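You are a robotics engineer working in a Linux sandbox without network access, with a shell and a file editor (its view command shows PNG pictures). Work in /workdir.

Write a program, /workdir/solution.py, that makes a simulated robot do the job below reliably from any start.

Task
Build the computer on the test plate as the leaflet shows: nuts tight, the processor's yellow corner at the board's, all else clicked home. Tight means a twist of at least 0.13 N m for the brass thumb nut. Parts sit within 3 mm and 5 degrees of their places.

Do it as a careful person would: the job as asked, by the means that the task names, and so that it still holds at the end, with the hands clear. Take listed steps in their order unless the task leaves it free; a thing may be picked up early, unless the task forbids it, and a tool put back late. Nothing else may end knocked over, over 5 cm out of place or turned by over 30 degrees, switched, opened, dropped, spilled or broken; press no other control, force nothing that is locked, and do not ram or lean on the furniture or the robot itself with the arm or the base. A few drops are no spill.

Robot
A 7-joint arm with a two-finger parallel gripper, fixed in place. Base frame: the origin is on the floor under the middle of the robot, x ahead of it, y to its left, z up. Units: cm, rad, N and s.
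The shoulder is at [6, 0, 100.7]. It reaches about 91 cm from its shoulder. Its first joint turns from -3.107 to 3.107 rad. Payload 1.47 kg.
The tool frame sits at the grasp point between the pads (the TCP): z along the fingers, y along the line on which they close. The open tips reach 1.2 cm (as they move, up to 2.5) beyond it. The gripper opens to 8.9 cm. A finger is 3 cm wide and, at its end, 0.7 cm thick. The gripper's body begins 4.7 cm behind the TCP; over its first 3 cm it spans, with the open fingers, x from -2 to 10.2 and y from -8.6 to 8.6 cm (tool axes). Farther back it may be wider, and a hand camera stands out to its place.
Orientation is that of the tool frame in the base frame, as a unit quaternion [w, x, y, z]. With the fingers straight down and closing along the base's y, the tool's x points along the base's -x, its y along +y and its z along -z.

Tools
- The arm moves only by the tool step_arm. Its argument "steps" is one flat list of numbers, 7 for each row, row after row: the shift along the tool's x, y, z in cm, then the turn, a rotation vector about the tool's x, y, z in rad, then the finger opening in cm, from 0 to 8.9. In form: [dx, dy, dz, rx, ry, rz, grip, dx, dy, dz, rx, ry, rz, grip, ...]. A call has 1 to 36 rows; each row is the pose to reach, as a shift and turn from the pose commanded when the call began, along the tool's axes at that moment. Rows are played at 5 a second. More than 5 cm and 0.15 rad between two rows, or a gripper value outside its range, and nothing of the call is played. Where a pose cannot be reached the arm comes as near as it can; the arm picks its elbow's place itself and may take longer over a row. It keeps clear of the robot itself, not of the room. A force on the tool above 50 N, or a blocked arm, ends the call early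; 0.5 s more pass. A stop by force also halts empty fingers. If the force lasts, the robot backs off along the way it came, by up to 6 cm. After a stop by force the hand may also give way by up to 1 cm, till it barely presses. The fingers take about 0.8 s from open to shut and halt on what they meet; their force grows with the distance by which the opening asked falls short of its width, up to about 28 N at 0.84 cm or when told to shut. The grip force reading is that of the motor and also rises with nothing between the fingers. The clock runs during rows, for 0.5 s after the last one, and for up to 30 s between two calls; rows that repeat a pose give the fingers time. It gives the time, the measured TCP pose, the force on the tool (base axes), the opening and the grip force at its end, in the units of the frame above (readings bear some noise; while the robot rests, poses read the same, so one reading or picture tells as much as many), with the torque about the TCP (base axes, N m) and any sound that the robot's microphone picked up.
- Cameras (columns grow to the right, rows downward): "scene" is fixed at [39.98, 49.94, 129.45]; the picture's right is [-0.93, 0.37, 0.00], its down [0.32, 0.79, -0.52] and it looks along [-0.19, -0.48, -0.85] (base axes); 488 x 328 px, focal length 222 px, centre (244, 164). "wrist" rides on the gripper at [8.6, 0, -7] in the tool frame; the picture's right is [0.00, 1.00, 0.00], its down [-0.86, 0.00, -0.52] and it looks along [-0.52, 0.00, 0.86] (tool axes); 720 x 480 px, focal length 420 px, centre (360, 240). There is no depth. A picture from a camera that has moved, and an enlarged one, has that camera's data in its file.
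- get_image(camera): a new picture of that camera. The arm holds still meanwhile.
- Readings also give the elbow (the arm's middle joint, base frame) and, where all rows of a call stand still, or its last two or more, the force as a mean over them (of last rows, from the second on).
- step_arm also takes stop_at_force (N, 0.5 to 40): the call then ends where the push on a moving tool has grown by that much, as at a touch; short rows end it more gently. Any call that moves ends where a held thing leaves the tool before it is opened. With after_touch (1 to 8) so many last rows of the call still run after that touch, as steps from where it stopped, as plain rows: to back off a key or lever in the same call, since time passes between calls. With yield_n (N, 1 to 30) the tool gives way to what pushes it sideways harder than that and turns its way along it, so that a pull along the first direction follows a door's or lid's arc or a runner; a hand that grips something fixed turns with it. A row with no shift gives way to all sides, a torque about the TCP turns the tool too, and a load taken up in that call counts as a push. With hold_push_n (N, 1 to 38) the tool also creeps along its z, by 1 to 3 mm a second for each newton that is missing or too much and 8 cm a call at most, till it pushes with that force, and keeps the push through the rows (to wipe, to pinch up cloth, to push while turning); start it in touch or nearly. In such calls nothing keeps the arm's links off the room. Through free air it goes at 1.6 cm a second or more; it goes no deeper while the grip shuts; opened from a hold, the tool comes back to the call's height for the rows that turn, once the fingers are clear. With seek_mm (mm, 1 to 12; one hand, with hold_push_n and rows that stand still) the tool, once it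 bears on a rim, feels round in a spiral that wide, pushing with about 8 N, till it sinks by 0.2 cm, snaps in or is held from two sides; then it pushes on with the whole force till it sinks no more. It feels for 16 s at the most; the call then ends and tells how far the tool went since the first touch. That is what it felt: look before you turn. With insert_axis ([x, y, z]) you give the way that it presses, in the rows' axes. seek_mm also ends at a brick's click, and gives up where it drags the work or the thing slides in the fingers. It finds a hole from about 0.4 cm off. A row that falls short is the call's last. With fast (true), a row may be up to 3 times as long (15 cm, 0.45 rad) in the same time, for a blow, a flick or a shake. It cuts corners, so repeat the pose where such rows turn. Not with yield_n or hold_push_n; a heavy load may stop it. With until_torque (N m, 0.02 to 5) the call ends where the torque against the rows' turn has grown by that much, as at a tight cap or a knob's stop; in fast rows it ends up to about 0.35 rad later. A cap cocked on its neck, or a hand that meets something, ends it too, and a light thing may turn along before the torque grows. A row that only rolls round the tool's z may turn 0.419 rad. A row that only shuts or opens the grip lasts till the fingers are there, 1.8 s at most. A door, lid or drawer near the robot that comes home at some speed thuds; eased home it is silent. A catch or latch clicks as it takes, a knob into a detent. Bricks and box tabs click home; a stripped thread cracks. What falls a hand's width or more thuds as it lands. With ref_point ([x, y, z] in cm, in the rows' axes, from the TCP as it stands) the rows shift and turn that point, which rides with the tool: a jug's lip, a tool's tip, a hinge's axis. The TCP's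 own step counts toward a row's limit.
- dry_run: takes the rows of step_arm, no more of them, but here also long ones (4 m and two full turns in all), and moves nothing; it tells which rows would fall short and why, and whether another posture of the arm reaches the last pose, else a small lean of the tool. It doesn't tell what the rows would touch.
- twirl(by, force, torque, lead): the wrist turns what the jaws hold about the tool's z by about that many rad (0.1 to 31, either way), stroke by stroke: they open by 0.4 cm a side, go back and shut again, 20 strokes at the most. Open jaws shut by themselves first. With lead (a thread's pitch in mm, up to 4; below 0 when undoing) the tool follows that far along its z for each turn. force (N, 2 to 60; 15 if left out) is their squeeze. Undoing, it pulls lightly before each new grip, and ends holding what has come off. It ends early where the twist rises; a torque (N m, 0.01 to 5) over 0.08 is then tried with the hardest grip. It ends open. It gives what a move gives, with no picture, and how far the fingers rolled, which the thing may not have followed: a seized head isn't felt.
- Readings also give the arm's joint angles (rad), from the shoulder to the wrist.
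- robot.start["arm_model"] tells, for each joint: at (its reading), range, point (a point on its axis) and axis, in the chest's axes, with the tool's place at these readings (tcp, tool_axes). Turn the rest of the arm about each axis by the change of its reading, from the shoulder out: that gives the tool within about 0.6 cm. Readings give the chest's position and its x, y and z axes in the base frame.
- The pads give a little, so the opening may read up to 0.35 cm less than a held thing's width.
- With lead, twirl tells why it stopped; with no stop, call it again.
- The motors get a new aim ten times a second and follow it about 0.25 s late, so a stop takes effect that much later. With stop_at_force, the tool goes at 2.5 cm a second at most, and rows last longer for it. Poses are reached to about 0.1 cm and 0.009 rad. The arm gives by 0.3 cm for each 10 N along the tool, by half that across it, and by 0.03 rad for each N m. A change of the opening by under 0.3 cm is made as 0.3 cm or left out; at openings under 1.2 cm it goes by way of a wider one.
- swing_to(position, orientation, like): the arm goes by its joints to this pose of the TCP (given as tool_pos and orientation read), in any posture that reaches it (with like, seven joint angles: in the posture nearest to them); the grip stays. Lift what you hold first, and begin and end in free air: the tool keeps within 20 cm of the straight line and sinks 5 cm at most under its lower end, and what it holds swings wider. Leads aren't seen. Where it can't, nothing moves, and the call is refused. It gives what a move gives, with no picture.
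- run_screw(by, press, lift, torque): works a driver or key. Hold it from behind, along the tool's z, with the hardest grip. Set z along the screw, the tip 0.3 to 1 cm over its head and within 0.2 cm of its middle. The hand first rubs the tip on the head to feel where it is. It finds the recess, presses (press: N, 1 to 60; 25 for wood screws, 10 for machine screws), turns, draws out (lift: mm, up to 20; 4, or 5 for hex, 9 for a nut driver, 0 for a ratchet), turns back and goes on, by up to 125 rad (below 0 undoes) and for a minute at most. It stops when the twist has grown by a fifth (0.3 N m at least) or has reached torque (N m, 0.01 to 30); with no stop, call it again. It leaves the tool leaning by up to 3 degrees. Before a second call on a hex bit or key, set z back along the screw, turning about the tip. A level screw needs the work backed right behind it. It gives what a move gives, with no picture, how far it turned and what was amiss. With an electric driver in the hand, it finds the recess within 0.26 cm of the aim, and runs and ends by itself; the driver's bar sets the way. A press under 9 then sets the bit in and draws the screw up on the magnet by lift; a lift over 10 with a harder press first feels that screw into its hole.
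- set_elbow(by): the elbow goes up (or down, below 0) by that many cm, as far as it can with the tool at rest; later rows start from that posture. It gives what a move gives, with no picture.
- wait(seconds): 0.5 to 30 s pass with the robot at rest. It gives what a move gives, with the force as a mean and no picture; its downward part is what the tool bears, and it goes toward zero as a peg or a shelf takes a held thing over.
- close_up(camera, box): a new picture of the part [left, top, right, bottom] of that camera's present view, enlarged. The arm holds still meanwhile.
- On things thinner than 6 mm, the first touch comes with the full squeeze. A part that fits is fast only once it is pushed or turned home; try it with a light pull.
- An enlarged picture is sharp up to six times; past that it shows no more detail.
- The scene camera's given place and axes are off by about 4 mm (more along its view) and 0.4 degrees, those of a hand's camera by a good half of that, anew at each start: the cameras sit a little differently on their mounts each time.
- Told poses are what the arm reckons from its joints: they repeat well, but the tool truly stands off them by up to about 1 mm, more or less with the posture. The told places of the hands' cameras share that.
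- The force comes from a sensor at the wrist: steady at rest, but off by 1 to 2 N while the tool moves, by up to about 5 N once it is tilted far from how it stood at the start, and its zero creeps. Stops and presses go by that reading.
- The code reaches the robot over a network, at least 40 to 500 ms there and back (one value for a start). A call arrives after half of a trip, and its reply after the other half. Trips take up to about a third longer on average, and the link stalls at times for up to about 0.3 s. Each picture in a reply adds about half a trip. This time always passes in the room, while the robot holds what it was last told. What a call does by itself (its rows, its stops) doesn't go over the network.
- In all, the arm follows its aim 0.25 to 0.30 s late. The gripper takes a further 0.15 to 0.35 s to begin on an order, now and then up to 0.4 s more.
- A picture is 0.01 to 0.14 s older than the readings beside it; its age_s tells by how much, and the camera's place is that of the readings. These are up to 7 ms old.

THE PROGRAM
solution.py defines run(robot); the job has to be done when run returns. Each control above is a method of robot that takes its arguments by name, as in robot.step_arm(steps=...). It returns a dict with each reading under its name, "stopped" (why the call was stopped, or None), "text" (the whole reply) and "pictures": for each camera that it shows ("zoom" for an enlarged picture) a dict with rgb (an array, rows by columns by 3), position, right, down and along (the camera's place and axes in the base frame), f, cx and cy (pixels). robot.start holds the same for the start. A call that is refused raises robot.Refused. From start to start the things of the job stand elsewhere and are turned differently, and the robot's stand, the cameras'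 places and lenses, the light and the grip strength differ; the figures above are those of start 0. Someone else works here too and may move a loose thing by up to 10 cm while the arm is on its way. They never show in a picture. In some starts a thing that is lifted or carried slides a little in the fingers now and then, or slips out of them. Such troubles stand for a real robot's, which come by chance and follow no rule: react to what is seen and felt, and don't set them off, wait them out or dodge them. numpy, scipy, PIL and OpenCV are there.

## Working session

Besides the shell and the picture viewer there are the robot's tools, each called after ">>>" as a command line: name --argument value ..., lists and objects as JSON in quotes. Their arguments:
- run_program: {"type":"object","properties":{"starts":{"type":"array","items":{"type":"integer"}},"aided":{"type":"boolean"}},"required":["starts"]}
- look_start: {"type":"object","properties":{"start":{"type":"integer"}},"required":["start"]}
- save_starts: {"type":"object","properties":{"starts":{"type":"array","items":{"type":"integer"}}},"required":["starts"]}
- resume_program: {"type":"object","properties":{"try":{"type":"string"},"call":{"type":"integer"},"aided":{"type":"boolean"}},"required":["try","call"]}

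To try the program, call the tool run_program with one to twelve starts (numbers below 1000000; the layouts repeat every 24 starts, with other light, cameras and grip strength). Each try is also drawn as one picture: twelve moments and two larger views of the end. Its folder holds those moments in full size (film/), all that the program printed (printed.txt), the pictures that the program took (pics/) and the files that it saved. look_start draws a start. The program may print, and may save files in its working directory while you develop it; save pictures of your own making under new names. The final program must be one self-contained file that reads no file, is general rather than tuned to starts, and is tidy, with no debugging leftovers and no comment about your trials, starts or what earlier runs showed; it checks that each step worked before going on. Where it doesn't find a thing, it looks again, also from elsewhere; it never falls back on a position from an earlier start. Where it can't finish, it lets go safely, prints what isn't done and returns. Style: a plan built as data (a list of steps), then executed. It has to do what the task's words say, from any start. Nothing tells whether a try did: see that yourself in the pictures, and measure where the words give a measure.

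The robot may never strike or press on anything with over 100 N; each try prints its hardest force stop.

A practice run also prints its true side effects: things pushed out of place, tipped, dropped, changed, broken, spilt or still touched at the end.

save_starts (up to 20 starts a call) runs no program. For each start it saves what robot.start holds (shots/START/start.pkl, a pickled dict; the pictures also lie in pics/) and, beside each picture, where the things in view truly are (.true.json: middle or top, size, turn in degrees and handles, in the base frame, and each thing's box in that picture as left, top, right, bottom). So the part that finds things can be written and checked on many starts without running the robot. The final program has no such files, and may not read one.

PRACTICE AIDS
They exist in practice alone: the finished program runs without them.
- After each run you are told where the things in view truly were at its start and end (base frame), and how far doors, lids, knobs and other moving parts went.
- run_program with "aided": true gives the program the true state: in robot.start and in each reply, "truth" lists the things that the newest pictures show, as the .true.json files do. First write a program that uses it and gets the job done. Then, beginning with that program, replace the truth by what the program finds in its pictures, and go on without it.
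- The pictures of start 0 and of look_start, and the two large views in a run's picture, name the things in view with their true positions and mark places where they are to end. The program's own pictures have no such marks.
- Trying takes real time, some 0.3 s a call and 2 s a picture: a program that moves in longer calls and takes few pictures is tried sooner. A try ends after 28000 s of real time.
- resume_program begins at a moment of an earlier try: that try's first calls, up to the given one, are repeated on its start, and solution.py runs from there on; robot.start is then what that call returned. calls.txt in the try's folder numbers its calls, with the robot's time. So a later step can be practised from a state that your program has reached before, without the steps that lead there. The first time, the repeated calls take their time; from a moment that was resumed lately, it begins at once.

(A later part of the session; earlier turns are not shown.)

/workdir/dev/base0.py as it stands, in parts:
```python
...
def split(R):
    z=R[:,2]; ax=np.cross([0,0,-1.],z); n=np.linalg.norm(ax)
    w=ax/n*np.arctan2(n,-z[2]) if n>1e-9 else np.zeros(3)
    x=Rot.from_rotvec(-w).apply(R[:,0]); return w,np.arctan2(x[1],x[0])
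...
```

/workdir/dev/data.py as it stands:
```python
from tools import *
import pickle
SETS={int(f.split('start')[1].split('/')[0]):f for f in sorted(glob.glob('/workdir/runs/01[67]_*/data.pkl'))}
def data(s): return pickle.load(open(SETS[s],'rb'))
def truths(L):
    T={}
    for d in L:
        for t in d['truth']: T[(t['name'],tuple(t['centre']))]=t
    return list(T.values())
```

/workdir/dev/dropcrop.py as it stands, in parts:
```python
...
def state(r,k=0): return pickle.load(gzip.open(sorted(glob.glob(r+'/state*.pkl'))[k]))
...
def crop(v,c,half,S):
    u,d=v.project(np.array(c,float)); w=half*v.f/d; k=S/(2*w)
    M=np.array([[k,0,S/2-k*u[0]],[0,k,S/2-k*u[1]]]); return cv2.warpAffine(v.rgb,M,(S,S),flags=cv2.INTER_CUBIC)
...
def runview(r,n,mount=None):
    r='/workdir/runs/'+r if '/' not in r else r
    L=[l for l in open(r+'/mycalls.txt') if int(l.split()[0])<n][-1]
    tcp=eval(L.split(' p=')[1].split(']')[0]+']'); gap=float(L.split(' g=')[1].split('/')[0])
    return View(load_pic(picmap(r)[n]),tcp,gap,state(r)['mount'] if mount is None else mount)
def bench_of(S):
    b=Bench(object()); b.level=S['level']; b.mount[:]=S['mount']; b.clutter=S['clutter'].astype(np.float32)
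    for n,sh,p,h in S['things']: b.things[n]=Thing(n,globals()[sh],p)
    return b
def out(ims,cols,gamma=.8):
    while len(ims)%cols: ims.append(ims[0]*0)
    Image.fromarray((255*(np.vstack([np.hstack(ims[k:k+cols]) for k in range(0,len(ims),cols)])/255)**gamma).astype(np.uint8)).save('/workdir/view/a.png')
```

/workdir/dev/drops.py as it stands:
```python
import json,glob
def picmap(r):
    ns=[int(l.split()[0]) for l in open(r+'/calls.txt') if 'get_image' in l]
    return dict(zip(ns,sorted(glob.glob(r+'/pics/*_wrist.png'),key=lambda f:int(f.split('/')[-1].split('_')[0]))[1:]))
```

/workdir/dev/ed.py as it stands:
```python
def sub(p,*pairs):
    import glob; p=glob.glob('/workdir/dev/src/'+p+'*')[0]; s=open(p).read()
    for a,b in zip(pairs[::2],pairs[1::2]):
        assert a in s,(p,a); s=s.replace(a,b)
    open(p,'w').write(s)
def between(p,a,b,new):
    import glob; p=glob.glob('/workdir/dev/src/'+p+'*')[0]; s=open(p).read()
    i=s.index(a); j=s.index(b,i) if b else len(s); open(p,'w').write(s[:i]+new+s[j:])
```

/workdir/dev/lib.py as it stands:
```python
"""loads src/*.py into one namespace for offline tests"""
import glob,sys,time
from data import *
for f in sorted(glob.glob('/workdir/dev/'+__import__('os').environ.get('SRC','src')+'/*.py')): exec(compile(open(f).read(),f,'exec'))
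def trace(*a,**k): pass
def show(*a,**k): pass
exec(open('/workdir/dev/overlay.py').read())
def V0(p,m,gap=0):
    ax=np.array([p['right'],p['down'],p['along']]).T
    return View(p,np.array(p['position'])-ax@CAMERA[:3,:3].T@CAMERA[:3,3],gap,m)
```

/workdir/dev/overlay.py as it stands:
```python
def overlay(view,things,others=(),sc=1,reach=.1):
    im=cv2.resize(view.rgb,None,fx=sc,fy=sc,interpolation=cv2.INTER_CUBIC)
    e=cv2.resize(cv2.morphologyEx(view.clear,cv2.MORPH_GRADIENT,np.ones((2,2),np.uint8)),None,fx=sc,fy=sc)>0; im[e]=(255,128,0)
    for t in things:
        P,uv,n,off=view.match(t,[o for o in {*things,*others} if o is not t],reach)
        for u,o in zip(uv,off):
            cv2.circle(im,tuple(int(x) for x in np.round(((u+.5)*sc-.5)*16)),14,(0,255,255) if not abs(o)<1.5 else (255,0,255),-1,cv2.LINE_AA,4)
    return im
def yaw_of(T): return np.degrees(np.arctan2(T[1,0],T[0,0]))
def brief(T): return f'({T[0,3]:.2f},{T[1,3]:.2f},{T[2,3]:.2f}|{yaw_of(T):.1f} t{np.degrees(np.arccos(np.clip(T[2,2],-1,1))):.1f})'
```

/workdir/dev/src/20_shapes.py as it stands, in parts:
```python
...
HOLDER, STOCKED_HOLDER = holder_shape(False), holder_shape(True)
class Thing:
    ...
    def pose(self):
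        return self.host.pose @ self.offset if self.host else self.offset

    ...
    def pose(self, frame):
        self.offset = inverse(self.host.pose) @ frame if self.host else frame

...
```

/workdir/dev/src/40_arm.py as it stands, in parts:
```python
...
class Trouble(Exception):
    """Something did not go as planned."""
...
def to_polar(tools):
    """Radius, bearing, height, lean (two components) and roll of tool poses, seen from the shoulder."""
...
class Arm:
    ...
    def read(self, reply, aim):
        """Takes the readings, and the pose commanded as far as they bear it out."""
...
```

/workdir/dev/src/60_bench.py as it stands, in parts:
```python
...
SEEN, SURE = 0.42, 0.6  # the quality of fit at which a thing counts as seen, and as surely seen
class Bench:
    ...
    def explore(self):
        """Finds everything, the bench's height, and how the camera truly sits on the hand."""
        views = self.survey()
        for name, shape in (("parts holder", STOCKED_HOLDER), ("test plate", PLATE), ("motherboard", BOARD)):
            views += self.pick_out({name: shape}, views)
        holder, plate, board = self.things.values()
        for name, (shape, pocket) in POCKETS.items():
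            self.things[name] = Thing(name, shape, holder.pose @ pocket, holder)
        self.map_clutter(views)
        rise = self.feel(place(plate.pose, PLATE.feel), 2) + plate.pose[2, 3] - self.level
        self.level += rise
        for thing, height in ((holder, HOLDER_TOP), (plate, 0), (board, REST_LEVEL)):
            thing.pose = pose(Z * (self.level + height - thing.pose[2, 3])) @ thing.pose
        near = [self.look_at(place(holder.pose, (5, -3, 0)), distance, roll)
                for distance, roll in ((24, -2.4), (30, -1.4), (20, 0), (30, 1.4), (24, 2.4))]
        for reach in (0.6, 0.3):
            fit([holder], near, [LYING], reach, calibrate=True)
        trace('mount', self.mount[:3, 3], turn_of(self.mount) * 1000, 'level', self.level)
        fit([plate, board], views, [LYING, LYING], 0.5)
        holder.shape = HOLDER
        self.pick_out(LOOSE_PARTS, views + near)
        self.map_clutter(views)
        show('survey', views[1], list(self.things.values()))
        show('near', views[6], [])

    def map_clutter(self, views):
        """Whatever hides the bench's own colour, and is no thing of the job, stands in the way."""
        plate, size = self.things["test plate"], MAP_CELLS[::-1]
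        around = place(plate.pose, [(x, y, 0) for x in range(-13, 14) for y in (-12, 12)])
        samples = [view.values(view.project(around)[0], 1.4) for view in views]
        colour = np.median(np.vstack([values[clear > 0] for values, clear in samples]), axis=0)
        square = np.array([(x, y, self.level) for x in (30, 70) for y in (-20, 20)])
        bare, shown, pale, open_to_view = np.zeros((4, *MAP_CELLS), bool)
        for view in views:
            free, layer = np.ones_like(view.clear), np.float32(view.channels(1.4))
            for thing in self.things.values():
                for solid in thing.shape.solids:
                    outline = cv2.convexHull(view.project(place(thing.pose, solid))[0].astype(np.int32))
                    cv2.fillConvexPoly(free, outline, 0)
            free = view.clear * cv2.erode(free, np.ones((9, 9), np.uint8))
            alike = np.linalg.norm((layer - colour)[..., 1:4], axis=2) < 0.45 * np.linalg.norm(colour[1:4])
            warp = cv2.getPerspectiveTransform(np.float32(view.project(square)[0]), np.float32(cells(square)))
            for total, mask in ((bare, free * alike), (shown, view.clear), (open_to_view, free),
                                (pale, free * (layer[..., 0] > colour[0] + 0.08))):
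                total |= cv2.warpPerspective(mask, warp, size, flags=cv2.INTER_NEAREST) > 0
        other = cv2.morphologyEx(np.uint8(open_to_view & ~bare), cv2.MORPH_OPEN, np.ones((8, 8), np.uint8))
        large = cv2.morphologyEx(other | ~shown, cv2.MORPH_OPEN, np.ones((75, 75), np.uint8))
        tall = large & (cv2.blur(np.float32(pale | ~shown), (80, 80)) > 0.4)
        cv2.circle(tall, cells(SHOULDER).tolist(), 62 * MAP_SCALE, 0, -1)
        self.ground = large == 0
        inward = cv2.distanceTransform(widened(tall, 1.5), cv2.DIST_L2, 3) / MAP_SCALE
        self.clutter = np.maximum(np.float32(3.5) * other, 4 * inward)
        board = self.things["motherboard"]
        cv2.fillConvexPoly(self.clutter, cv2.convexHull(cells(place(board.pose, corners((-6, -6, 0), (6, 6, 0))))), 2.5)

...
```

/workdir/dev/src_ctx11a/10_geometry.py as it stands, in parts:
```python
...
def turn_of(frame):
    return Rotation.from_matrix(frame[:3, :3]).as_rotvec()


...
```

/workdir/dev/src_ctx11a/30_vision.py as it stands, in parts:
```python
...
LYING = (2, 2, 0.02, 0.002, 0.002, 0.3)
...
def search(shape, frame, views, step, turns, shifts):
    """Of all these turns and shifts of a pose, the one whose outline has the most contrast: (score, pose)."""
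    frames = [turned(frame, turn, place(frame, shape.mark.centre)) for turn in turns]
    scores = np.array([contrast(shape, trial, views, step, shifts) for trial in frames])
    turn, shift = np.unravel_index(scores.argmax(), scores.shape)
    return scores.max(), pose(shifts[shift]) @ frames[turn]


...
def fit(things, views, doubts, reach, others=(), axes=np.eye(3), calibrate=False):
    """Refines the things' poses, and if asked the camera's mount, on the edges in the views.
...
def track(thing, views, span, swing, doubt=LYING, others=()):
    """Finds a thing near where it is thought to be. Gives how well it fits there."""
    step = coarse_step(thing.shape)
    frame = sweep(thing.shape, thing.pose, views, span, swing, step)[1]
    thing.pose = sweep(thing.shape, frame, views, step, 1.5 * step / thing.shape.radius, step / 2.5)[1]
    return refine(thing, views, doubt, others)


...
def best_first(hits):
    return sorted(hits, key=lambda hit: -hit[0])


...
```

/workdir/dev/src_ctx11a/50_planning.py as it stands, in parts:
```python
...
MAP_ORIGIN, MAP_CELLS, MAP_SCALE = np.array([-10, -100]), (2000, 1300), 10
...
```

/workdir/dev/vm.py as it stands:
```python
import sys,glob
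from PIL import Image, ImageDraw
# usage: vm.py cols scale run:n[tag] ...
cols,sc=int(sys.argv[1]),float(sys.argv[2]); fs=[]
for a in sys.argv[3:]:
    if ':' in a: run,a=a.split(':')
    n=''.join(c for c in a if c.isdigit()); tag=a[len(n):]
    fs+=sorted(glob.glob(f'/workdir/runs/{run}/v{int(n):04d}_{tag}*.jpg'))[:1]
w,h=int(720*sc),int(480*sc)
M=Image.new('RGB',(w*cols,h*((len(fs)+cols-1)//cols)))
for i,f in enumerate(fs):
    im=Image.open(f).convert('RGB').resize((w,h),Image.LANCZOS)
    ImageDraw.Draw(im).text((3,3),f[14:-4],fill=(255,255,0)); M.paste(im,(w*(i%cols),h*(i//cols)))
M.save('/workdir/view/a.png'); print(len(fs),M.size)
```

```bash
cd /workdir/dev; cat > ds.py <<'EOF'
"""per-step summary of a drop campaign; steps with one plain recovery are only counted"""
import sys,glob,re
n=ok=0
for d in sorted(glob.glob(f'/workdir/runs/{sys.argv[1]}_*')):
    L=open(d+'/log.txt').read().splitlines(); blocks=[[]]
    for l in L:
        if '] STATE' in l: blocks.append([])
        blocks[-1].append(l)
    print('==',d.split('/')[-1])
    for B in blocks:
        T=[l for l in B if re.search('TROUBLE|GAVE|FOUND|Error|crack|blocked',l)]
        if not T: continue
        n+=1; bad=any('GAVE' in l or 'Error' in l for l in T); ok+=not bad
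        tr=[l for l in T if 'TROUBLE' in l and 'DROPPED' not in l and 'left the tool' not in l]
        if bad or len(tr)>=int(sys.argv[2] if len(sys.argv)>2 else 1):
            print(' ','FAIL' if bad else 'ok',B[0].split('] ')[1])
            seen=None
            for l in T:
                s=re.sub(r'\[(\d+) \d+\] +',r'\1 ',l).replace('see FOUND','F').replace('TROUBLE','T').replace('the arm was stopped on its way','STOP').replace('true-est=','').replace('memory module','ram')
                s=re.sub(r'; the commanded.*','',s); s=re.sub(r'^(\d+ [TF]) (first |second |third |fourth )?(nut|processor|coin cell|heat sink|fan|ram|dongle|power module|graphics card|motherboard)',r'\1',s)
                if 'DROPPED' not in s and 'GAVE' not in s: print('    ',s[:100])
print(ok,'of',n)
EOF
python3 ds.py 055
```

```text
== 055_start126
  ok STATE 221 5
     275 F (61.01,-2.10,77.16|-134.8 t10.4)  [ 0.05 -0.   -0.07] yaw=-134.0 tilt=12
     284 T the processor has slipped out of the fingers
     316 F (62.09,-2.58,76.91|-137.2 t3.5)  [ 0.   -0.01 -0.02] yaw=-137.0 tilt=3
  FAIL STATE 344 6
     396 F (36.52,-22.06,74.35|0.0 t180.0)  [-0.02 -0.04  0.01] yaw=98.0 tilt=180
     410 T the coin cell is not between the fingers as it should be
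     439 F (36.26,-22.61,74.35|-30.0 t180.0)  [-0.06  0.01  0.01] yaw=91.0 tilt=180
     453 T the coin cell is not between the fingers as it should be
     483 F (35.56,-23.20,74.35|-60.0 t180.0)  [-0.06  0.    0.01] yaw=112.0 tilt=180
     496 T the coin cell is not between the fingers as it should be
     525 F (35.63,-22.79,74.35|0.0 t180.0)  [-0.03 -0.01  0.01] yaw=118.0 tilt=180
     539 T the coin cell is not between the fingers as it should be
     568 F (34.72,-22.95,74.35|-90.0 t180.0)  [-0.02  0.05  0.01] yaw=121.0 tilt=180
     582 T the coin cell is not between the fingers as it should be
     611 F (35.29,-22.51,74.35|-45.0 t180.0)  [0.01 0.01 0.01] yaw=125.0 tilt=180
     624 T the coin cell is not between the fingers as it should be
     654 F (35.24,-22.43,74.35|30.0 t180.0)  [-0.04  0.03  0.01] yaw=126.0 tilt=180
     668 T the coin cell is not between the fingers as it should be
     697 F (34.99,-22.26,74.35|-120.0 t180.0)  [0.01 0.06 0.01] yaw=123.0 tilt=180
     710 T the coin cell is not between the fingers as it should be
  FAIL STATE 929 9
     975 F (63.44,2.72,80.34|47.0 t168.8)  [ 0.13 -0.11 -0.77] yaw=-133.0 tilt=11
     975 T there is no way to bring the second ram to its place
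     1004 F (63.42,2.71,80.32|47.0 t168.8)  [ 0.15 -0.1  -0.75] yaw=-133.0 tilt=11
     1004 T there is no way to bring the second ram to its place
  FAIL STATE 1106 11
     1148 F (56.13,-10.95,74.26|130.5 t73.8)  [ 0.03  0.05 -0.05] yaw=-50.0 tilt=73
     1148 T there is no way to bring the dongle to its place
     1177 F (56.14,-10.92,74.26|130.5 t73.8)  [ 0.02  0.02 -0.05] yaw=-50.0 tilt=73
     1177 T there is no way to bring the dongle to its place
== 055_start127
  ok STATE 90 1
     138 F (56.04,12.63,74.95|168.0 t90.0)  [-0.05 -0.02 -0.05] yaw=78.0 tilt=90
     189 T the first nut is no longer where it was
     220 F (55.39,-2.58,74.04|5.7 t0.0)  [ 0.01 -0.02 -0.08] yaw=164.0 tilt=0
  FAIL STATE 722 11
     770 F (66.37,25.98,78.44|-87.2 t108.2)  [ 0.04  0.01 -0.08] yaw=93.0 tilt=108
     770 T there is no way to bring the dongle to its place
     795 F (66.36,25.98,78.43|-87.0 t108.2)  [ 0.04  0.01 -0.08] yaw=93.0 tilt=108
     795 T there is no way to bring the dongle to its place
  ok STATE 798 12
     820 T the fingers met something on their way round the power module
     853 F (81.26,26.99,74.64|-5.0 t88.9)  [-0.   -0.   -0.07] yaw=-23.0 tilt=90
     903 F (77.68,30.68,74.65|19.9 t88.4)  [ 0.    0.08 -0.1 ] yaw=48.0 tilt=90
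  FAIL STATE 995 13
     1046 F (62.74,39.68,76.57|-90.1 t3.6)  [-0.06 -0.02 -0.05] yaw=-90.0 tilt=3
     1057 T STOP: stopped in row 5: the held thing left the tool
     1092 F (63.31,35.09,79.00|-122.9 t104.5)  [-0.05  0.4  -0.07] yaw=-122.0 tilt=75
     1092 T there is no way to bring the graphics card to its place
     1125 F (63.31,35.09,79.01|-123.0 t104.5)  [-0.05  0.4  -0.08] yaw=-122.0 tilt=75
     1125 T there is no way to bring the graphics card to its place
== 055_start128
  FAIL STATE 100 1
     149 F (75.23,31.76,76.21|14.2 t0.0)  [ 0.07 -0.26  0.35] yaw=89.0 tilt=140
     156 T the first nut is not between the fingers as it should be
     188 F (75.42,31.82,75.53|8.6 t0.0)  [-0.02 -0.02  0.63] yaw=81.0 tilt=180
     204 T the first nut did not slip onto its stud
     215 T the first nut did not slip onto its stud
     226 T the first nut did not slip onto its stud
     258 T the first nut did not slip onto its stud
     269 T the first nut did not slip onto its stud
     280 T the first nut did not slip onto its stud
     304 T the first nut is not between the fingers as it should be
  FAIL STATE 309 5
     360 F (52.95,8.42,74.46|-144.7 t180.0)  [-0.05 -0.02 -0.04] yaw=-145.0 tilt=180
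     446 F (45.76,28.41,74.46|-108.4 t180.0)  [ 0.04 -0.01 -0.04] yaw=-108.0 tilt=180
     537 F (43.57,29.44,74.46|-110.0 t180.0)  [ 0.03 -0.04 -0.04] yaw=-110.0 tilt=180
     627 F (41.58,28.91,74.46|-114.8 t180.0)  [ 0.02 -0.01 -0.04] yaw=-115.0 tilt=180
  FAIL STATE 693 6
     745 F (66.83,-3.66,74.84|-0.0 t0.0)  [-0.03 -0.04 -0.  ] yaw=-93.0 tilt=0
     758 T the fingers met something on their way round the coin cell
     788 F (66.83,-3.65,74.84|165.0 t0.0)  [-0.03 -0.05 -0.  ] yaw=-93.0 tilt=0
     805 T STOP: stopped in row 7: the held thing left the tool
     839 F (73.79,28.48,76.64|0.0 t180.0)  [ 0.01  0.02 -0.08] yaw=121.0 tilt=180
     839 T there is no way to bring the coin cell to its place
     874 F (73.79,28.50,76.64|0.0 t180.0)  [ 0.01  0.   -0.08] yaw=121.0 tilt=180
     874 T there is no way to bring the coin cell to its place
  FAIL STATE 1072 9
     1118 F (61.22,8.45,77.79|-87.0 t150.3)  [-0.01  0.01 -0.1 ] yaw=-87.0 tilt=150
     1118 T there is no way to bring the second ram to its place
     1147 F (61.20,8.43,77.79|-87.0 t150.2)  [ 0.    0.03 -0.1 ] yaw=-87.0 tilt=150
     1147 T there is no way to bring the second ram to its place
  FAIL STATE 1150 10
     1153 T there is no way to bring the first ram to its place
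     1180 F (60.21,4.95,74.86|-94.5 t0.2)  [-0.01  0.05 -0.06] yaw=-95.0 tilt=1
     1180 T there is no way to bring the first ram to its place
  FAIL STATE 1183 11
     1226 F (70.73,-13.03,74.48|-20.2 t90.0)  [ 0.    0.   -0.08] yaw=159.0 tilt=90
     1226 T there is no way to bring the dongle to its place
     1252 F (70.71,-13.03,74.48|-20.1 t90.0)  [ 0.01  0.   -0.08] yaw=159.0 tilt=90
     1252 T there is no way to bring the dongle to its place
  ok STATE 1255 12
     1275 T the power module is not between the fingers as it should be
     1304 F (48.61,12.10,74.71|34.2 t91.3)  [-0.04  0.04 -0.07] yaw=-155.0 tilt=90
     1343 F (49.83,-9.03,74.78|-64.1 t91.7)  [-0.03 -0.05 -0.13] yaw=156.0 tilt=90
  FAIL STATE 1400 13
     1447 F (57.45,22.65,76.39|2.2 t105.9)  [-0.37  0.02 -0.39] yaw=1.0 tilt=74
     1447 T there is no way to bring the graphics card to its place
     1476 F (57.44,22.68,76.39|2.1 t105.9)  [-0.37 -0.01 -0.39] yaw=1.0 tilt=74
     1476 T there is no way to bring the graphics card to its place
== 055_start129
  FAIL STATE 94 1
     281 T the first nut was not found
     453 T the first nut was not found
  FAIL STATE 456 5
     510 F (49.00,23.34,74.04|-81.7 t0.0)  [ 0.    0.06 -0.06] yaw=-81.0 tilt=0
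     510 T there is no way to bring the processor to its place
     540 F (48.98,23.33,74.04|-81.8 t0.0)  [ 0.02  0.07 -0.05] yaw=-81.0 tilt=0
     540 T there is no way to bring the processor to its place
  ok STATE 543 6
     598 F (65.14,2.70,74.84|-0.0 t0.0)  [-0.04  0.1   0.  ] yaw=-84.0 tilt=0
     608 T the coin cell is no longer where it was
     642 F (67.20,-3.61,74.84|-0.0 t0.0)  [0.   0.11 0.  ] yaw=-81.0 tilt=0
  FAIL STATE 822 9
     865 F (60.61,31.56,78.60|-82.3 t125.9)  [-0.63  0.01 -0.56] yaw=-82.0 tilt=55
     865 T there is no way to bring the second ram to its place
     890 F (60.61,31.56,78.60|-82.3 t125.9)  [-0.63  0.01 -0.56] yaw=-82.0 tilt=55
     890 T there is no way to bring the second ram to its place
  FAIL STATE 893 10
     937 F (51.23,20.58,74.89|-86.2 t92.9)  [-0.04  0.12 -0.11] yaw=-86.0 tilt=90
     945 T the first ram is not between the fingers as it should be
     971 F (53.96,20.91,74.52|-91.5 t77.2)  [-0.1   0.06 -0.17] yaw=-91.0 tilt=89
     971 T there is no way to bring the first ram to its place
     996 F (53.96,20.92,74.52|-91.6 t77.2)  [-0.1   0.06 -0.17] yaw=-91.0 tilt=89
     996 T there is no way to bring the first ram to its place
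== 055_start130
  FAIL STATE 831 9
     878 F (41.82,21.96,75.54|-88.1 t112.4)  [ 0.06  0.09 -0.04] yaw=-88.0 tilt=112
     878 T there is no way to bring the second ram to its place
     906 F (41.80,21.96,75.55|-88.1 t112.4)  [ 0.08  0.08 -0.04] yaw=-88.0 tilt=112
     906 T there is no way to bring the second ram to its place
  FAIL STATE 909 10
     961 F (38.55,21.60,75.70|91.9 t90.0)  [ 0.25  0.35 -0.8 ] yaw=-88.0 tilt=112
     961 T there is no way to bring the first ram to its place
     990 F (38.54,21.89,75.58|91.9 t90.0)  [ 0.26  0.06 -0.68] yaw=-88.0 tilt=112
     990 T there is no way to bring the first ram to its place
  FAIL STATE 1059 12
     1133 F (46.92,2.75,74.59|-88.8 t88.2)  [ 0.07 -0.   -0.04] yaw=77.0 tilt=90
     1191 T the power module did not go in
     1208 T the power module did not go in
     1225 T the power module did not go in
     1277 T the power module did not go in
     1294 T the power module did not go in
     1311 T the power module did not go in
     1364 T the power module did not go in
  FAIL STATE 1377 13
     1566 F (49.24,31.56,74.46|-179.2 t64.2)  [4.85 2.61 3.56] yaw=-94.0 tilt=44
     1566 T there is no way to bring the graphics card to its place
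     1591 F (49.24,31.20,74.42|-179.2 t64.3)  [4.85 2.97 3.6 ] yaw=-94.0 tilt=44
     1591 T there is no way to bring the graphics card to its place
== 055_start131
  FAIL STATE 372 6
     549 F (36.58,11.78,75.19|-7.3 t154.8)  [-2.92 -8.44 -0.04] yaw=-55.0 tilt=95
     549 T there is no way to bring the coin cell to its place
     578 F (36.57,11.79,75.18|-5.3 t154.8)  [-2.92 -8.45 -0.03] yaw=-55.0 tilt=95
     578 T there is no way to bring the coin cell to its place
  FAIL STATE 728 9
     769 F (49.91,23.46,77.78|-94.3 t116.7)  [-0.69  0.05 -0.37] yaw=-94.0 tilt=67
     775 T the fingers met something on their way round the second ram
     801 F (49.87,23.29,77.92|-95.4 t119.1)  [-0.69  0.15 -0.44] yaw=-95.0 tilt=63
     840 T the second ram is not between the fingers as it should be
     869 F (48.27,36.59,77.48|-88.2 t16.7)  [ 0.   -0.03 -0.11] yaw=-88.0 tilt=16
     869 T there is no way to bring the second ram to its place
     894 F (48.27,36.59,77.47|-88.3 t16.7)  [ 0.   -0.02 -0.11] yaw=-88.0 tilt=16
     894 T there is no way to bring the second ram to its place
  FAIL STATE 897 10
     942 F (48.28,18.85,74.92|-97.5 t50.7)  [-0.05 -0.01 -0.14] yaw=-98.0 tilt=51
     942 T there is no way to bring the first ram to its place
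     971 F (48.27,18.85,74.92|-97.5 t50.6)  [-0.04 -0.01 -0.14] yaw=-98.0 tilt=51
     971 T there is no way to bring the first ram to its place
  FAIL STATE 1166 13
     1215 F (50.18,46.61,76.73|88.6 t106.2)  [ 0.01 -0.05 -0.02] yaw=89.0 tilt=106
     1215 T there is no way to bring the graphics card to its place
     1244 F (50.16,46.59,76.73|88.6 t106.2)  [ 0.03 -0.03 -0.02] yaw=89.0 tilt=106
     1244 T there is no way to bring the graphics card to its place
== 055_start133
  FAIL STATE 71 0
     83 T the fingers met something on their way round the motherboard
     110 F (56.82,71.01,76.92|-105.3 t0.0)  [-0.52  0.2  -0.23] yaw=-105.0 tilt=0
     116 T the fingers met something on their way round the motherboard
     143 F (56.85,70.91,77.09|-105.5 t0.0)  [-0.45  0.29 -0.39] yaw=-106.0 tilt=0
     177 T the motherboard is not down on the studs
     220 F (55.89,43.23,77.67|178.4 t0.0)  [-0.49  0.27 -0.47] yaw=178.0 tilt=0
     229 T the motherboard is not between the fingers as it should be
     371 F (55.57,43.34,77.84|178.1 t0.0)  [-0.17  0.46 -0.64] yaw=178.0 tilt=0
     376 T the motherboard is no longer where it was
     520 F (55.58,43.27,78.00|178.3 t0.0)  [-0.18  0.53 -0.81] yaw=178.0 tilt=0
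     525 T the motherboard is no longer where it was
     666 T the motherboard was not found
     809 T the motherboard was not found
== 055_start134
  ok STATE 210 5
     261 F (53.82,-7.52,75.13|-99.9 t7.5)  [ 0.05 -0.09 -0.04] yaw=-99.0 tilt=7
     268 T the processor is not between the fingers as it should be
     296 F (53.71,-7.58,75.14|-100.0 t7.5)  [ 0.07 -0.03 -0.06] yaw=-99.0 tilt=7
  FAIL STATE 549 9
     592 F (48.48,18.69,75.48|-88.6 t110.7)  [-0.69  0.04 -0.31] yaw=-88.0 tilt=70
     592 T there is no way to bring the second ram to its place
     619 F (48.49,18.68,75.47|-88.5 t110.7)  [-0.69  0.05 -0.3 ] yaw=-88.0 tilt=70
     619 T there is no way to bring the second ram to its place
  FAIL STATE 622 10
     665 F (44.83,18.81,75.91|91.7 t90.0)  [-0.13 -0.16 -1.31] yaw=-88.0 tilt=70
     669 T the fingers touched nothing
     697 F (53.00,11.69,76.44|-97.0 t105.3)  [ 0.06  0.01 -0.32] yaw=-97.0 tilt=92
     705 T the first ram is not between the fingers as it should be
     731 F (55.22,11.57,75.54|-93.4 t84.5)  [-0.73  0.07  0.  ] yaw=-93.0 tilt=91
     738 T the first ram is not between the fingers as it should be
     765 F (55.47,11.14,75.54|-95.4 t84.5)  [-0.68  0.04 -0.1 ] yaw=-95.0 tilt=91
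     772 T the first ram is not between the fingers as it should be
     799 F (56.43,10.84,75.54|-94.0 t84.5)  [-0.74  0.08 -0.09] yaw=-94.0 tilt=91
     836 T the first ram is not between the fingers as it should be
     865 F (44.86,18.59,75.92|91.7 t90.0)  [-0.16  0.06 -1.32] yaw=-88.0 tilt=70
     870 T the fingers touched nothing
     900 F (44.85,18.32,75.93|91.8 t90.0)  [-0.15  0.33 -1.33] yaw=-88.0 tilt=70
     904 T the fingers touched nothing
  FAIL STATE 1094 13
     1127 T the graphics card did not go in
     1144 T the graphics card did not go in
     1181 F (71.76,5.00,76.67|16.5 t94.5)  [0.09 0.04 0.07] yaw=12.0 tilt=95
     1190 T STOP: stopped in row 8: the held thing left the tool
     1220 F (61.15,5.88,77.09|160.4 t103.6)  [ 0.45 -0.05 -0.2 ] yaw=160.0 tilt=77
43 of 71
```

```bash
cd /workdir/dev; ls -d /workdir/runs/0{31,36,37,54}_* | wc -l; cat /workdir/runs/0{31,36,37,54}_*/log.txt | grep TROUBLE | grep -E "left the tool|slipped" | sed 's/.*TROUBLE //; s/ the .*//; s/first //; s/second //; s/third //; s/fourth //' | sort | uniq -c; for d in /workdir/runs/0{31,36,37,54}_*; do grep TROUBLE $d/log.txt | grep -cE "left the tool|slipped"; done | tr '\n' ' '; echo; grep -E "mount|feel|candidate \['m|refit moth" /workdir/runs/055_start133/log.txt | head -12 | cut -c1-150; python3 vm.py 2 1 055_start133:76r 79r 80r 81r 82r; ls /workdir/runs/055_start133/ | grep -E "v00[678]"
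```

```text
30
      1 coin cell
      4 graphics card
      1 motherboard
      2 nut
      5 power module
      6 processor
0 0 1 1 0 2 0 0 0 0 0 0 0 1 1 0 0 4 0 0 1 0 1 0 0 0 0 1 3 3 
[31 45] candidate ['motherboard'] 0.731 (56.60,70.94,76.66|-105.0 t0.0)
[38 76] feel 0.059
[61 106] mount [ 0.25 -0.04 -0.2 ] [-0.41 -5.43 -1.05] level 74.059
[77 172] refit motherboard 0.899
[77 172]    see refit motherboard (56.69,70.98,76.73|-105.3 t0.0)  true-est=[-0.49  0.22 -0.03] yaw=-105.0 tilt=0
[80 176] refit motherboard 0.891
[80 176]    see refit motherboard (56.85,71.25,76.74|-105.4 t0.0)  true-est=[-0.65 -0.05 -0.05] yaw=-105.0 tilt=0
[113 220] refit motherboard 0.963
[113 220]    see refit motherboard (56.93,71.19,76.90|-105.3 t0.0)  true-est=[-0.63  0.01 -0.21] yaw=-105.0 tilt=0
[146 262] refit motherboard 0.722
[146 262]    see refit motherboard (56.92,70.96,77.08|-105.2 t0.0)  true-est=[-0.52  0.24 -0.38] yaw=-106.0 tilt=0
[177 309] refit motherboard 0.563
1 (1440, 480)
v0065_refit.jpg
v0068_refit.jpg
v0071_near.jpg
v0071_refit.jpg
v0071_survey.jpg
v0074_refit.jpg
v0077_refit.jpg
v0080_refit.jpg
v0084_trouble.jpg
```

```bash
cd /workdir/dev; for d in /workdir/runs/05[45]_*; do grep "see refit motherboard" $d/log.txt | sed -n 2p | cut -c35-120; done; sed -n '/^8[0-4] /p' /workdir/runs/055_start133/mycalls.txt | cut -c1-260; grep -E "^\[7[78] " /workdir/runs/055_start133/log.txt | grep -E "plan|move" | cut -c1-200;  python3 vm.py 2 1 055_start133:80r 84t
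```

```text
(62.60,56.00,76.70|-108.5 t0.0)  true-est=[-0.1  0.  -0. ] yaw=-108.0 tilt=0
(64.99,54.82,76.67|-102.3 t0.1)  true-est=[ 0.11 -0.02  0.03] yaw=-102.0 tilt=0
(55.84,62.11,76.71|-86.9 t0.1)  true-est=[-0.04 -0.01 -0.01] yaw=-87.0 tilt=0
(60.25,65.51,76.67|-77.0 t0.1)  true-est=[-0.05 -0.01  0.02] yaw=-77.0 tilt=0
(44.50,64.99,76.64|-87.5 t0.0)  true-est=[ 0.1  -0.09  0.05] yaw=-88.0 tilt=0
(54.82,54.48,76.69|-109.7 t0.0)  true-est=[-0.02  0.02  0.01] yaw=-110.0 tilt=0
(54.55,51.81,76.65|-91.0 t0.0)  true-est=[-0.05  0.09  0.05] yaw=-91.0 tilt=0
(62.49,51.43,76.64|-92.7 t0.1)  true-est=[0.01 0.06 0.06] yaw=-93.0 tilt=0
(87.26,21.68,76.73|-143.0 t0.1)  true-est=[ 0.04  0.03 -0.03] yaw=-143.0 tilt=0
(58.48,63.51,76.73|-89.4 t0.1)  true-est=[-0.08 -0.01 -0.04] yaw=-89.0 tilt=0
(62.73,52.11,76.71|-96.0 t0.1)  true-est=[ 0.07 -0.01 -0.02] yaw=-96.0 tilt=0
(64.91,61.86,76.73|-87.8 t0.0)  true-est=[-0.11  0.04 -0.04] yaw=-88.0 tilt=0
(55.95,57.52,76.69|-94.2 t0.1)  true-est=[0.05 0.08 0.01] yaw=-94.0 tilt=0
(44.66,66.23,76.75|-92.4 t0.0)  true-est=[-0.06 -0.03 -0.06] yaw=-92.0 tilt=0
(56.85,71.25,76.74|-105.4 t0.0)  true-est=[-0.65 -0.05 -0.05] yaw=-105.0 tilt=0
(57.24,55.70,76.67|-113.7 t0.1)  true-est=[-0.04 -0.01  0.02] yaw=-114.0 tilt=0
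81 178.2 step_arm n=4 {} p=[51.3, 72.21, 80.55] F=[-0.3, 0.3, 0.1] T=[-0.05, -0.06, -0.02] g=4.25/0.1 q=[ 0.88  1.36  0.29  0.64  0.01  0.5  -0.47] []
82 179.0 step_arm n=1 {} p=[51.35, 72.19, 80.58] F=[-0.22, 0.25, 0.26] T=[-0.07, -0.05, -0.01] g=4.25/0.1 q=[ 0.88  1.36  0.29  0.65  0.01  0.5  -0.47] []
83 180.6 step_arm n=5 {'stop_at_force': 4} p=[51.28, 72.29, 80.06] F=[-1.8, 0.3, 0.7] T=[-0.06, 0.02, 0.01] g=4.28/1.5 q=[ 0.88  1.38  0.29  0.61  0.01  0.51 -0.47] ["stopped in row 5: the force on the tool changed by as much as was asked; the commanded pose n
[77 172] plan motherboard to 0 cost 3.909 10.469 ahead 0.000 direct 14.378
[77 172] move [84.95  1.01 79.58  0.2  -0.67  0.29] [69.21  0.79 79.06 -0.52 -0.47 -0.83] 3.280 True 0.000 False
2 (1440, 480)
```

View /workdir/view/a.png

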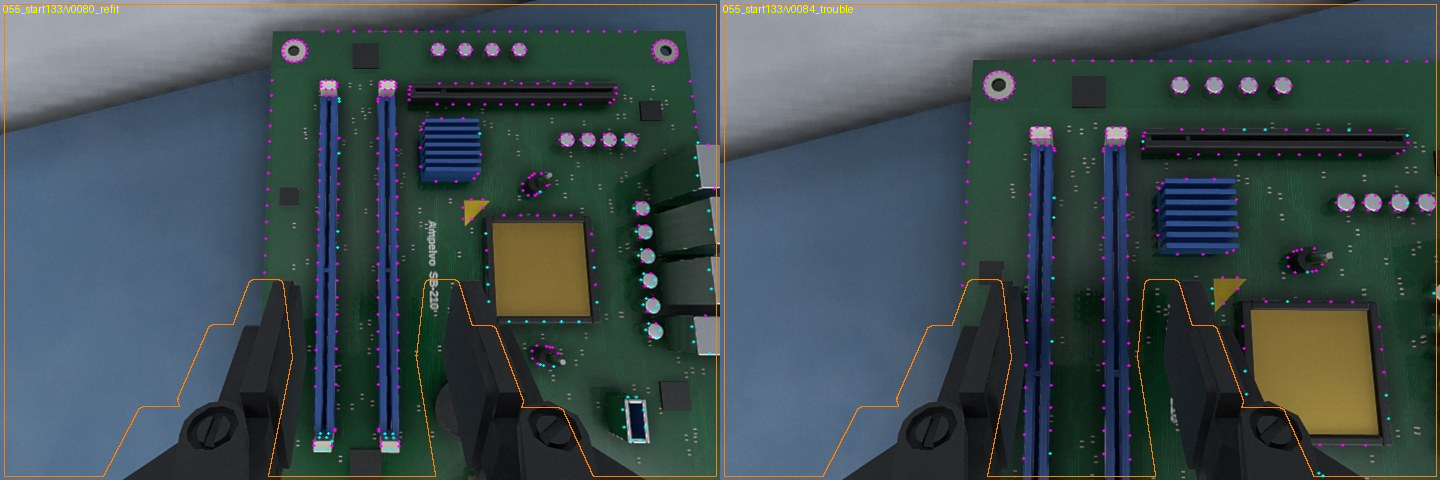

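```bash
cd /workdir/dev; cat > t_cal2.py <<'EOF'
from dropcrop import *
r='/workdir/runs/055_start133'; S=state(r,0); b=bench_of(S)
ns=[n for n in sorted(picmap(r)) if 38<n<=61]; print(ns)
m=np.eye(4); V=[runview(r,n,m) for n in ns]
for v in V: print(to_polar(v.tool).round(2))
h=b.things['parts holder']; h.shape=STOCKED_HOLDER; p0=h.pose; print(p0[:3,3],yaw_of(p0))
for start in (0,-.3,.25):
  m[:]=pose((start,0,0)); h.pose=p0
  for reach in (.6,.3,.3): s=fit([h],V,[LYING],reach,calibrate=True); print(start,np.round(s,2),m[:3,3].round(2),(turn_of(m)*1000).round(1),h.pose[:3,3].round(2))
m[:]=S['mount']; h.pose=p0
out([cv2.resize(overlay(v,[h],[]),(480,320)) for v in V],3,1)
EOF
python3 t_cal2.py; grep -h "mount" /workdir/runs/05[45]*/log.txt | cut -c9-70 | paste - -
```

```text
[43, 48, 52, 56, 61]
[51.97  0.33 89.33 -0.22  0.27 -2.46]
[47.98  0.36 95.33 -0.35 -0.03 -1.49]
[43.84  0.27 85.32  0.   -0.35  0.  ]
[47.96  0.19 95.33  0.35 -0.03  1.49]
[51.97  0.22 89.3   0.22  0.27  2.46]
[55.414 18.284 74.861] -86.56952760057648
0 [0.25] [ 0.16 -0.04 -0.2 ] [-0.4 -2.  -0.3] [55.42 18.31 74.86]
0 [0.24] [ 0.23 -0.04 -0.2 ] [-0.4 -4.8 -0.8] [55.42 18.29 74.86]
0 [0.23] [ 0.27 -0.03 -0.2 ] [ 0.  -6.2 -1.2] [55.42 18.28 74.86]
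-0.3 [0.89] [-0.44  0.12 -0.19] [ 3.2 -2.6 -0.5] [55.14 18.87 74.86]
-0.3 [0.89] [-0.43  0.14 -0.2 ] [ 4.  -2.8 -0.6] [55.14 18.87 74.86]
-0.3 [0.89] [-0.43  0.15 -0.2 ] [ 4.2 -2.9 -0.7] [55.14 18.87 74.86]
0.25 [0.24] [ 0.23 -0.04 -0.2 ] [-0.1 -4.8 -0.9] [55.42 18.29 74.86]
0.25 [0.24] [ 0.27 -0.03 -0.2 ] [ 0.1 -6.3 -1.2] [55.41 18.28 74.86]
0.25 [0.24] [ 0.28 -0.03 -0.2 ] [ 0.3 -6.7 -1.4] [55.41 18.27 74.86]
 mount [-0.14 -0.24 -0.74] [0.81 0.43 0.15] level 74.007	mount [-0.06  0.07  0.15] [1.81 1.08 0.06] level 73.978
 mount [-0.14  0.08  0.35] [3.83 3.01 0.38] level 74.018	mount [ 0.01  0.09 -0.2 ] [-0.64  1.75  0.09] level 73.984
 mount [ 0.16 -0.05  0.12] [ 3.04 -4.71 -0.63] level 73.955	mount [-0.08  0.02 -0.01] [-2.97 -0.32  0.1 ] level 73.997
 mount [0.14 0.08 0.73] [ 0.06 -0.76 -0.03] level 73.969	 mount [ 0.08 -0.11 -0.34] [-3.28 -1.36 -0.34] level 73.949
mount [ 0.04 -0.27 -0.18] [0.56 3.74 0.39] level 74.030	mount [0.04 0.14 0.1 ] [-1.73 -0.    0.05] level 74.037
 mount [-0.08  0.1  -0.33] [-0.77 -3.99 -0.81] level 74.029	 mount [-0.06 -0.02  0.46] [0.71 0.53 0.08] level 74.037
 mount [-0.35 -0.06 -0.92] [-0.11  0.88  0.1 ] level 73.997	 mount [ 0.03 -0.23 -0.28] [ 2.37  2.21 -0.08] level 74.057
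 mount [ 0.25 -0.04 -0.2 ] [-0.41 -5.43 -1.05] level 74.059	mount [-0.03 -0.21 -0.31] [2.62 2.7  0.5 ] level 73.976
```

```bash
cd /workdir/dev; cat > /tmp/e1.py <<'EOF'
import sys; sys.path.insert(0,'/workdir/dev')
from ed import *
sub('60','''        for reach in (0.6, 0.3):
            fit([holder], near, [LYING], reach, calibrate=True)
''','''        self.calibrate(holder, near)
''','''    def map_clutter(self, views):
''','''    def calibrate(self, thing, views):
        """Fits the camera's mount to views of a thing from all sides, beginning from several guesses."""
        start, trials = thing.pose, []
        for shift in (0 * X, X, -X, Y, -Y):
            self.mount[:], thing.pose = pose(0.35 * shift), start
            track(thing, views, 1, 0)
            for reach in (0.6, 0.3, 0.3):
                share = fit([thing], views, [LYING], reach, calibrate=True)[0]
            trials.append((share - 0.02 * shift.any(), self.mount.copy(), thing.pose))
        share, self.mount[:], thing.pose = best_first(trials)[0]
        trace('shares', np.array([trial[0] for trial in trials]))
        if share < SEEN:
            raise Trouble("the hand camera could not be calibrated")

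    def map_clutter(self, views):
''')
EOF
python3 /tmp/e1.py; cat > t_cal2.py <<'EOF'
from dropcrop import *
import lib; lib.trace=lambda *a: print(a[1].round(2),end=' ')
for r in sorted(glob.glob('/workdir/runs/05[45]_*'))[int(sys.argv[1])::2][-4:]:
    S=state(r,0); b=bench_of(S); k=int([l for l in open(r+'/log.txt') if 'mount' in l][0][1:].split()[0])
    b.mount[:]=np.eye(4); V=[runview(r,n,b.mount) for n in sorted(picmap(r)) if n<=k][-5:]
    h=b.things['parts holder']; h.shape=STOCKED_HOLDER; h.pose=pose((.3,-.5,0))@h.pose; t0=time.time(); b.calibrate(h,V)
    print(r[-3:],b.mount[:3,3].round(2),(b.mount-S['mount'])[:3,3].round(2),'%.0fs'%(time.time()-t0),flush=True)
EOF
(python3 t_cal2.py 0 & python3 t_cal2.py 1 > /tmp/o1; wait; cat /tmp/o1)
grep -E "^\[(39[6-9]|4[01][0-9]) " /workdir/runs/055_start126/log.txt | grep -E "move|feel|grip" | cut -c1-150;  sed -n '/^40[89] /p;/^410 /p' /workdir/runs/055_start126/mycalls.txt | cut -c1-230; grep -E "^\[(360|446) " /workdir/runs/055_start128/log.txt | grep move | cut -c1-150
```

```text
[0.88 0.86 0.86 0.86 0.86] 126 [ 0.04 -0.28 -0.18] [-0.01 -0.    0.  ] 9s
[0.82 0.8  0.8  0.8  0.8 ] 128 [-0.08  0.1  -0.32] [ 0. -0.  0.] 9s
[0.88 0.86 0.86 0.86 0.86] 130 [-0.36 -0.06 -0.91] [-0.01 -0.    0.01] 10s
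[0.89 0.31 0.87 0.87 0.21] 133 [-0.43  0.15 -0.2 ] [-0.67  0.19 -0.  ] 9s
[0.9  0.88 0.88 0.88 0.36] 127 [0.04 0.14 0.09] [-0.   -0.   -0.01] 10s
[0.87 0.86 0.86 0.86 0.85] 129 [-0.07 -0.01  0.44] [-0.    0.   -0.02] 9s
[0.87 0.85 0.85 0.85 0.85] 131 [ 0.02 -0.23 -0.27] [-0.01 -0.    0.  ] 10s
[0.83 0.82 0.81 0.21 0.8 ] 134 [-0.04 -0.2  -0.32] [-0.01  0.01 -0.01] 9s
[396 658] move [37.66 -0.63 76.54  0.   -0.    0.1 ] [67.68  0.33 76.54 -0.    0.   -0.07] 2.000 False 0.000 False
[403 675] feel -0.001
[410 683] grip 0.000 2.000 [-0.11  0.02 -0.2 ] [0.22 1.01 4.05]
408 680.2 step_arm n=1 {} p=[36.55, -22.09, 77.26] F=[0.34, 0.12, 0.72] T=[-0.01, 0.03, 0.01] g=3.01/0.0 q=[-0.63  0.1   0.    2.59  0.    0.45 -0.1 ] []
409 681.6 step_arm n=4 {'stop_at_force': 4} p=[36.58, -22.08, 76.5] F=[0.4, 0.4, 0.6] T=[-0.06, 0.03, 0.01] g=3.01/0.1 q=[-0.63  0.12  0.    2.59  0.    0.43 -0.1 ] []
410 683.0 step_arm n=2 {} p=[36.66, -22.11, 76.74] F=[0.22, 1.01, 4.05] T=[0.0, 0.09, 0.0] g=0.0/22.1 q=[-0.63  0.12  0.    2.59  0.    0.44 -0.1 ] []
[360 592] move [47.7   0.18 76.58  0.    0.   -1.13] [65.3   0.87 76.58  0.    0.   -0.87] 3.760 False 0.000 False
[446 737] move [48.87  0.62 76.58 -0.    0.    0.63] [65.3   0.87 76.58  0.    0.    0.7 ] 3.760 False 0.000 False
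```

```bash
cd /workdir/dev; grep -E "^\[(4[0-9][0-9]) " /workdir/runs/055_start126/log.txt | grep -E "move|grip|see refit coin" | cut -c1-130 | head -9; ls /workdir/runs/055_start126 | grep -E "v04[01]"| tr '\n' ' '; python3 vm.py 3 .667 055_start126:406r 411t 413t 414t 055_start129:510F 055_start131:549F
```

```text
[406 677]    see refit coin cell (36.55,-22.09,74.35|-30.0 t180.0)  true-est=[-0.05 -0.01  0.01] yaw=98.0 tilt=180
[410 683] grip 0.000 2.000 [-0.11  0.02 -0.2 ] [0.22 1.01 4.05]
[439 720] move [37.77 -0.64 76.54  0.    0.   -0.41] [67.68  0.33 76.54 -0.    0.   -0.07] 2.000 False 0.000 False
[449 741]    see refit coin cell (36.26,-22.59,74.34|-60.0 t180.0)  true-est=[-0.06 -0.01  0.02] yaw=91.0 tilt=180
[453 747] grip 0.000 2.000 [-0.09 -0.01 -0.22] [0.59 0.73 3.79]
[483 785] move [37.58 -0.67 76.54  0.    0.    0.67] [67.68  0.33 76.54 -0.    0.   -0.07] 2.000 False 0.000 False
[492 806]    see refit coin cell (35.60,-23.20,74.34|-0.0 t180.0)  true-est=[0.   0.   0.02] yaw=112.0 tilt=180
[496 812] grip 0.000 2.000 [-0.02  0.13 -0.21] [-0.07 -0.44  4.29]
v0406_refit.jpg v0411_trouble.jpg v0417_refit.jpg 4 (1440, 640)
```

View /workdir/view/a.png

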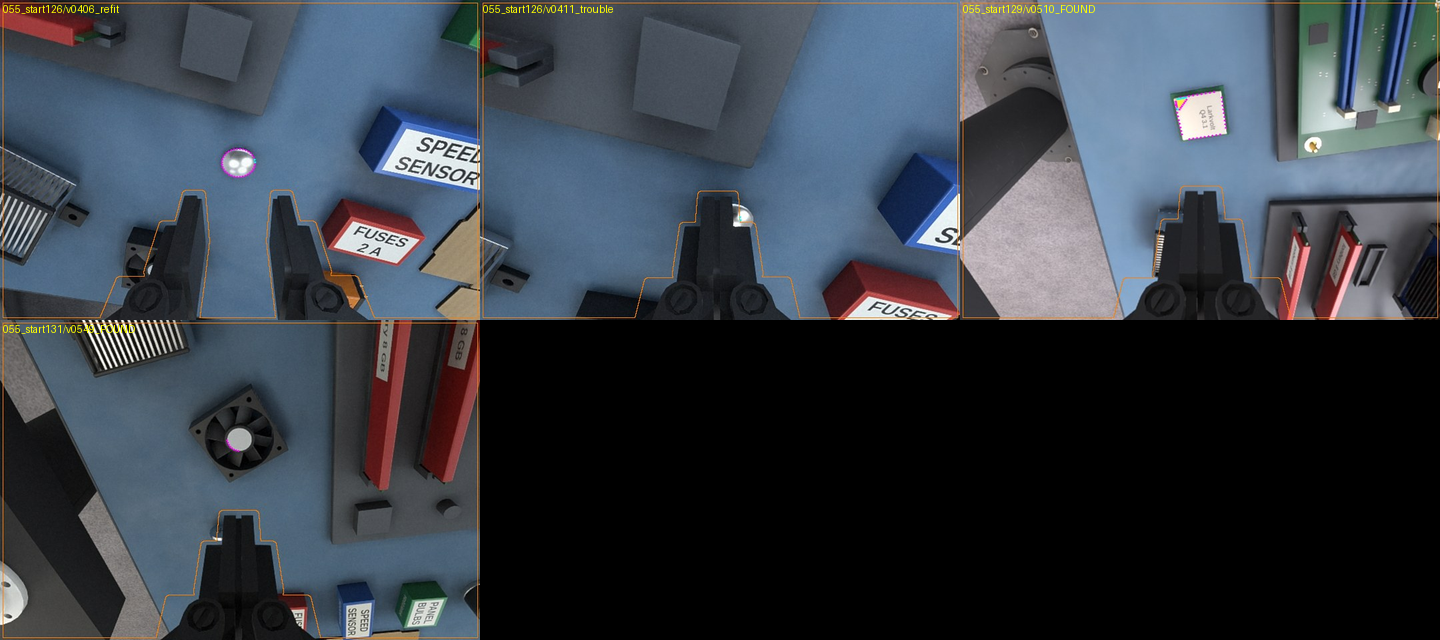

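```bash
cd /workdir/dev; cat > cases.py <<'EOF'
"""lost-part cases from run logs: the three close views before each FOUND, with the truth"""
from dropcrop import *
import re,lib
def brief(T): return f'({T[0,3]:.1f},{T[1,3]:.1f},{T[2,3]:.1f}|{yaw_of(T):.0f} t{np.degrees(np.arccos(np.clip(T[2,2],-1,1))):.0f})'
lib.brief=brief
def cases(run,key=''):
    for r in sorted(glob.glob(f'/workdir/runs/{run}*')):
        seen=[]; L=open(r+'/log.txt').read().splitlines(); k=-1
        for i,l in enumerate(L):
            if '] STATE' in l: k+=1
            m=re.search(r'\[(\d+) .*see FOUND (.*) \((.*)\|.*true-est=\[(.*)\] yaw=(.*) tilt=(.*)',l)
            if m and key in m[2]:
                t=(m[2],m[5],m[6])
                if any(t[0]==s[0] and abs(float(t[1])-float(s[1]))<3 and abs(float(t[2])-float(s[2]))<3 for s in seen): continue
                seen.append(t); c=np.array(eval(m[3]))
                fl=[x for x in L[max(0,i-30):i] if 'see found' in x]
                n=int(min(fl,key=lambda x:np.linalg.norm(np.array(eval(re.search(r'\((.*)\|',x)[1]))-c))[1:].split()[0])
                yield dict(r=r,k=k,n=n,name=m[2],c=c,yaw=float(m[5]),tilt=float(m[6]),err=np.array(m[4].split(),float),id=f'{r[-3:]}:{n}')
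def setup(C):
    S=state(C['r'],C['k']); b=bench_of(S); b.ground=np.unpackbits(S['ground']).reshape(MAP_CELLS)>0
    for n,t in b.things.items():
        if t.pose[2,3]>b.level+6 and n!=C['name']: b.fallen[n]=[]
    part=b.things[C['name']]; b.fallen[part.name]=[part.pose]
    V=[runview(C['r'],n) for n in sorted(picmap(C['r'])) if n<=C['n']][-3:] if 0 else [runview(C['r'],n) for n in [n for n in sorted(picmap(C['r'])) if n<=C['n']][-3:]]
    return b,part,V
if __name__=='__main__':
    ims=[]
    for C in cases('055_','memory'):
        if C['id'] in sys.argv[1:] or len(sys.argv)==1:
            b,part,V=setup(C); print(C['id'],C['tilt'],end='; '); ims.append(crop(V[1],C['c'],7.5,360))
    out(ims[:8],4)
EOF
python3 cases.py
```

```text
126:974 11.0; 126:1051 76.0; 127:625 6.0; 127:696 4.0; 128:1117 150.0; 128:1179 1.0; 129:864 55.0; 129:936 90.0; 129:970 89.0; 130:877 112.0; 130:960 112.0; 131:768 67.0; 131:800 63.0; 131:868 16.0; 131:941 51.0; 134:591 70.0; 134:664 70.0; 134:696 92.0; 134:730 91.0; 
```

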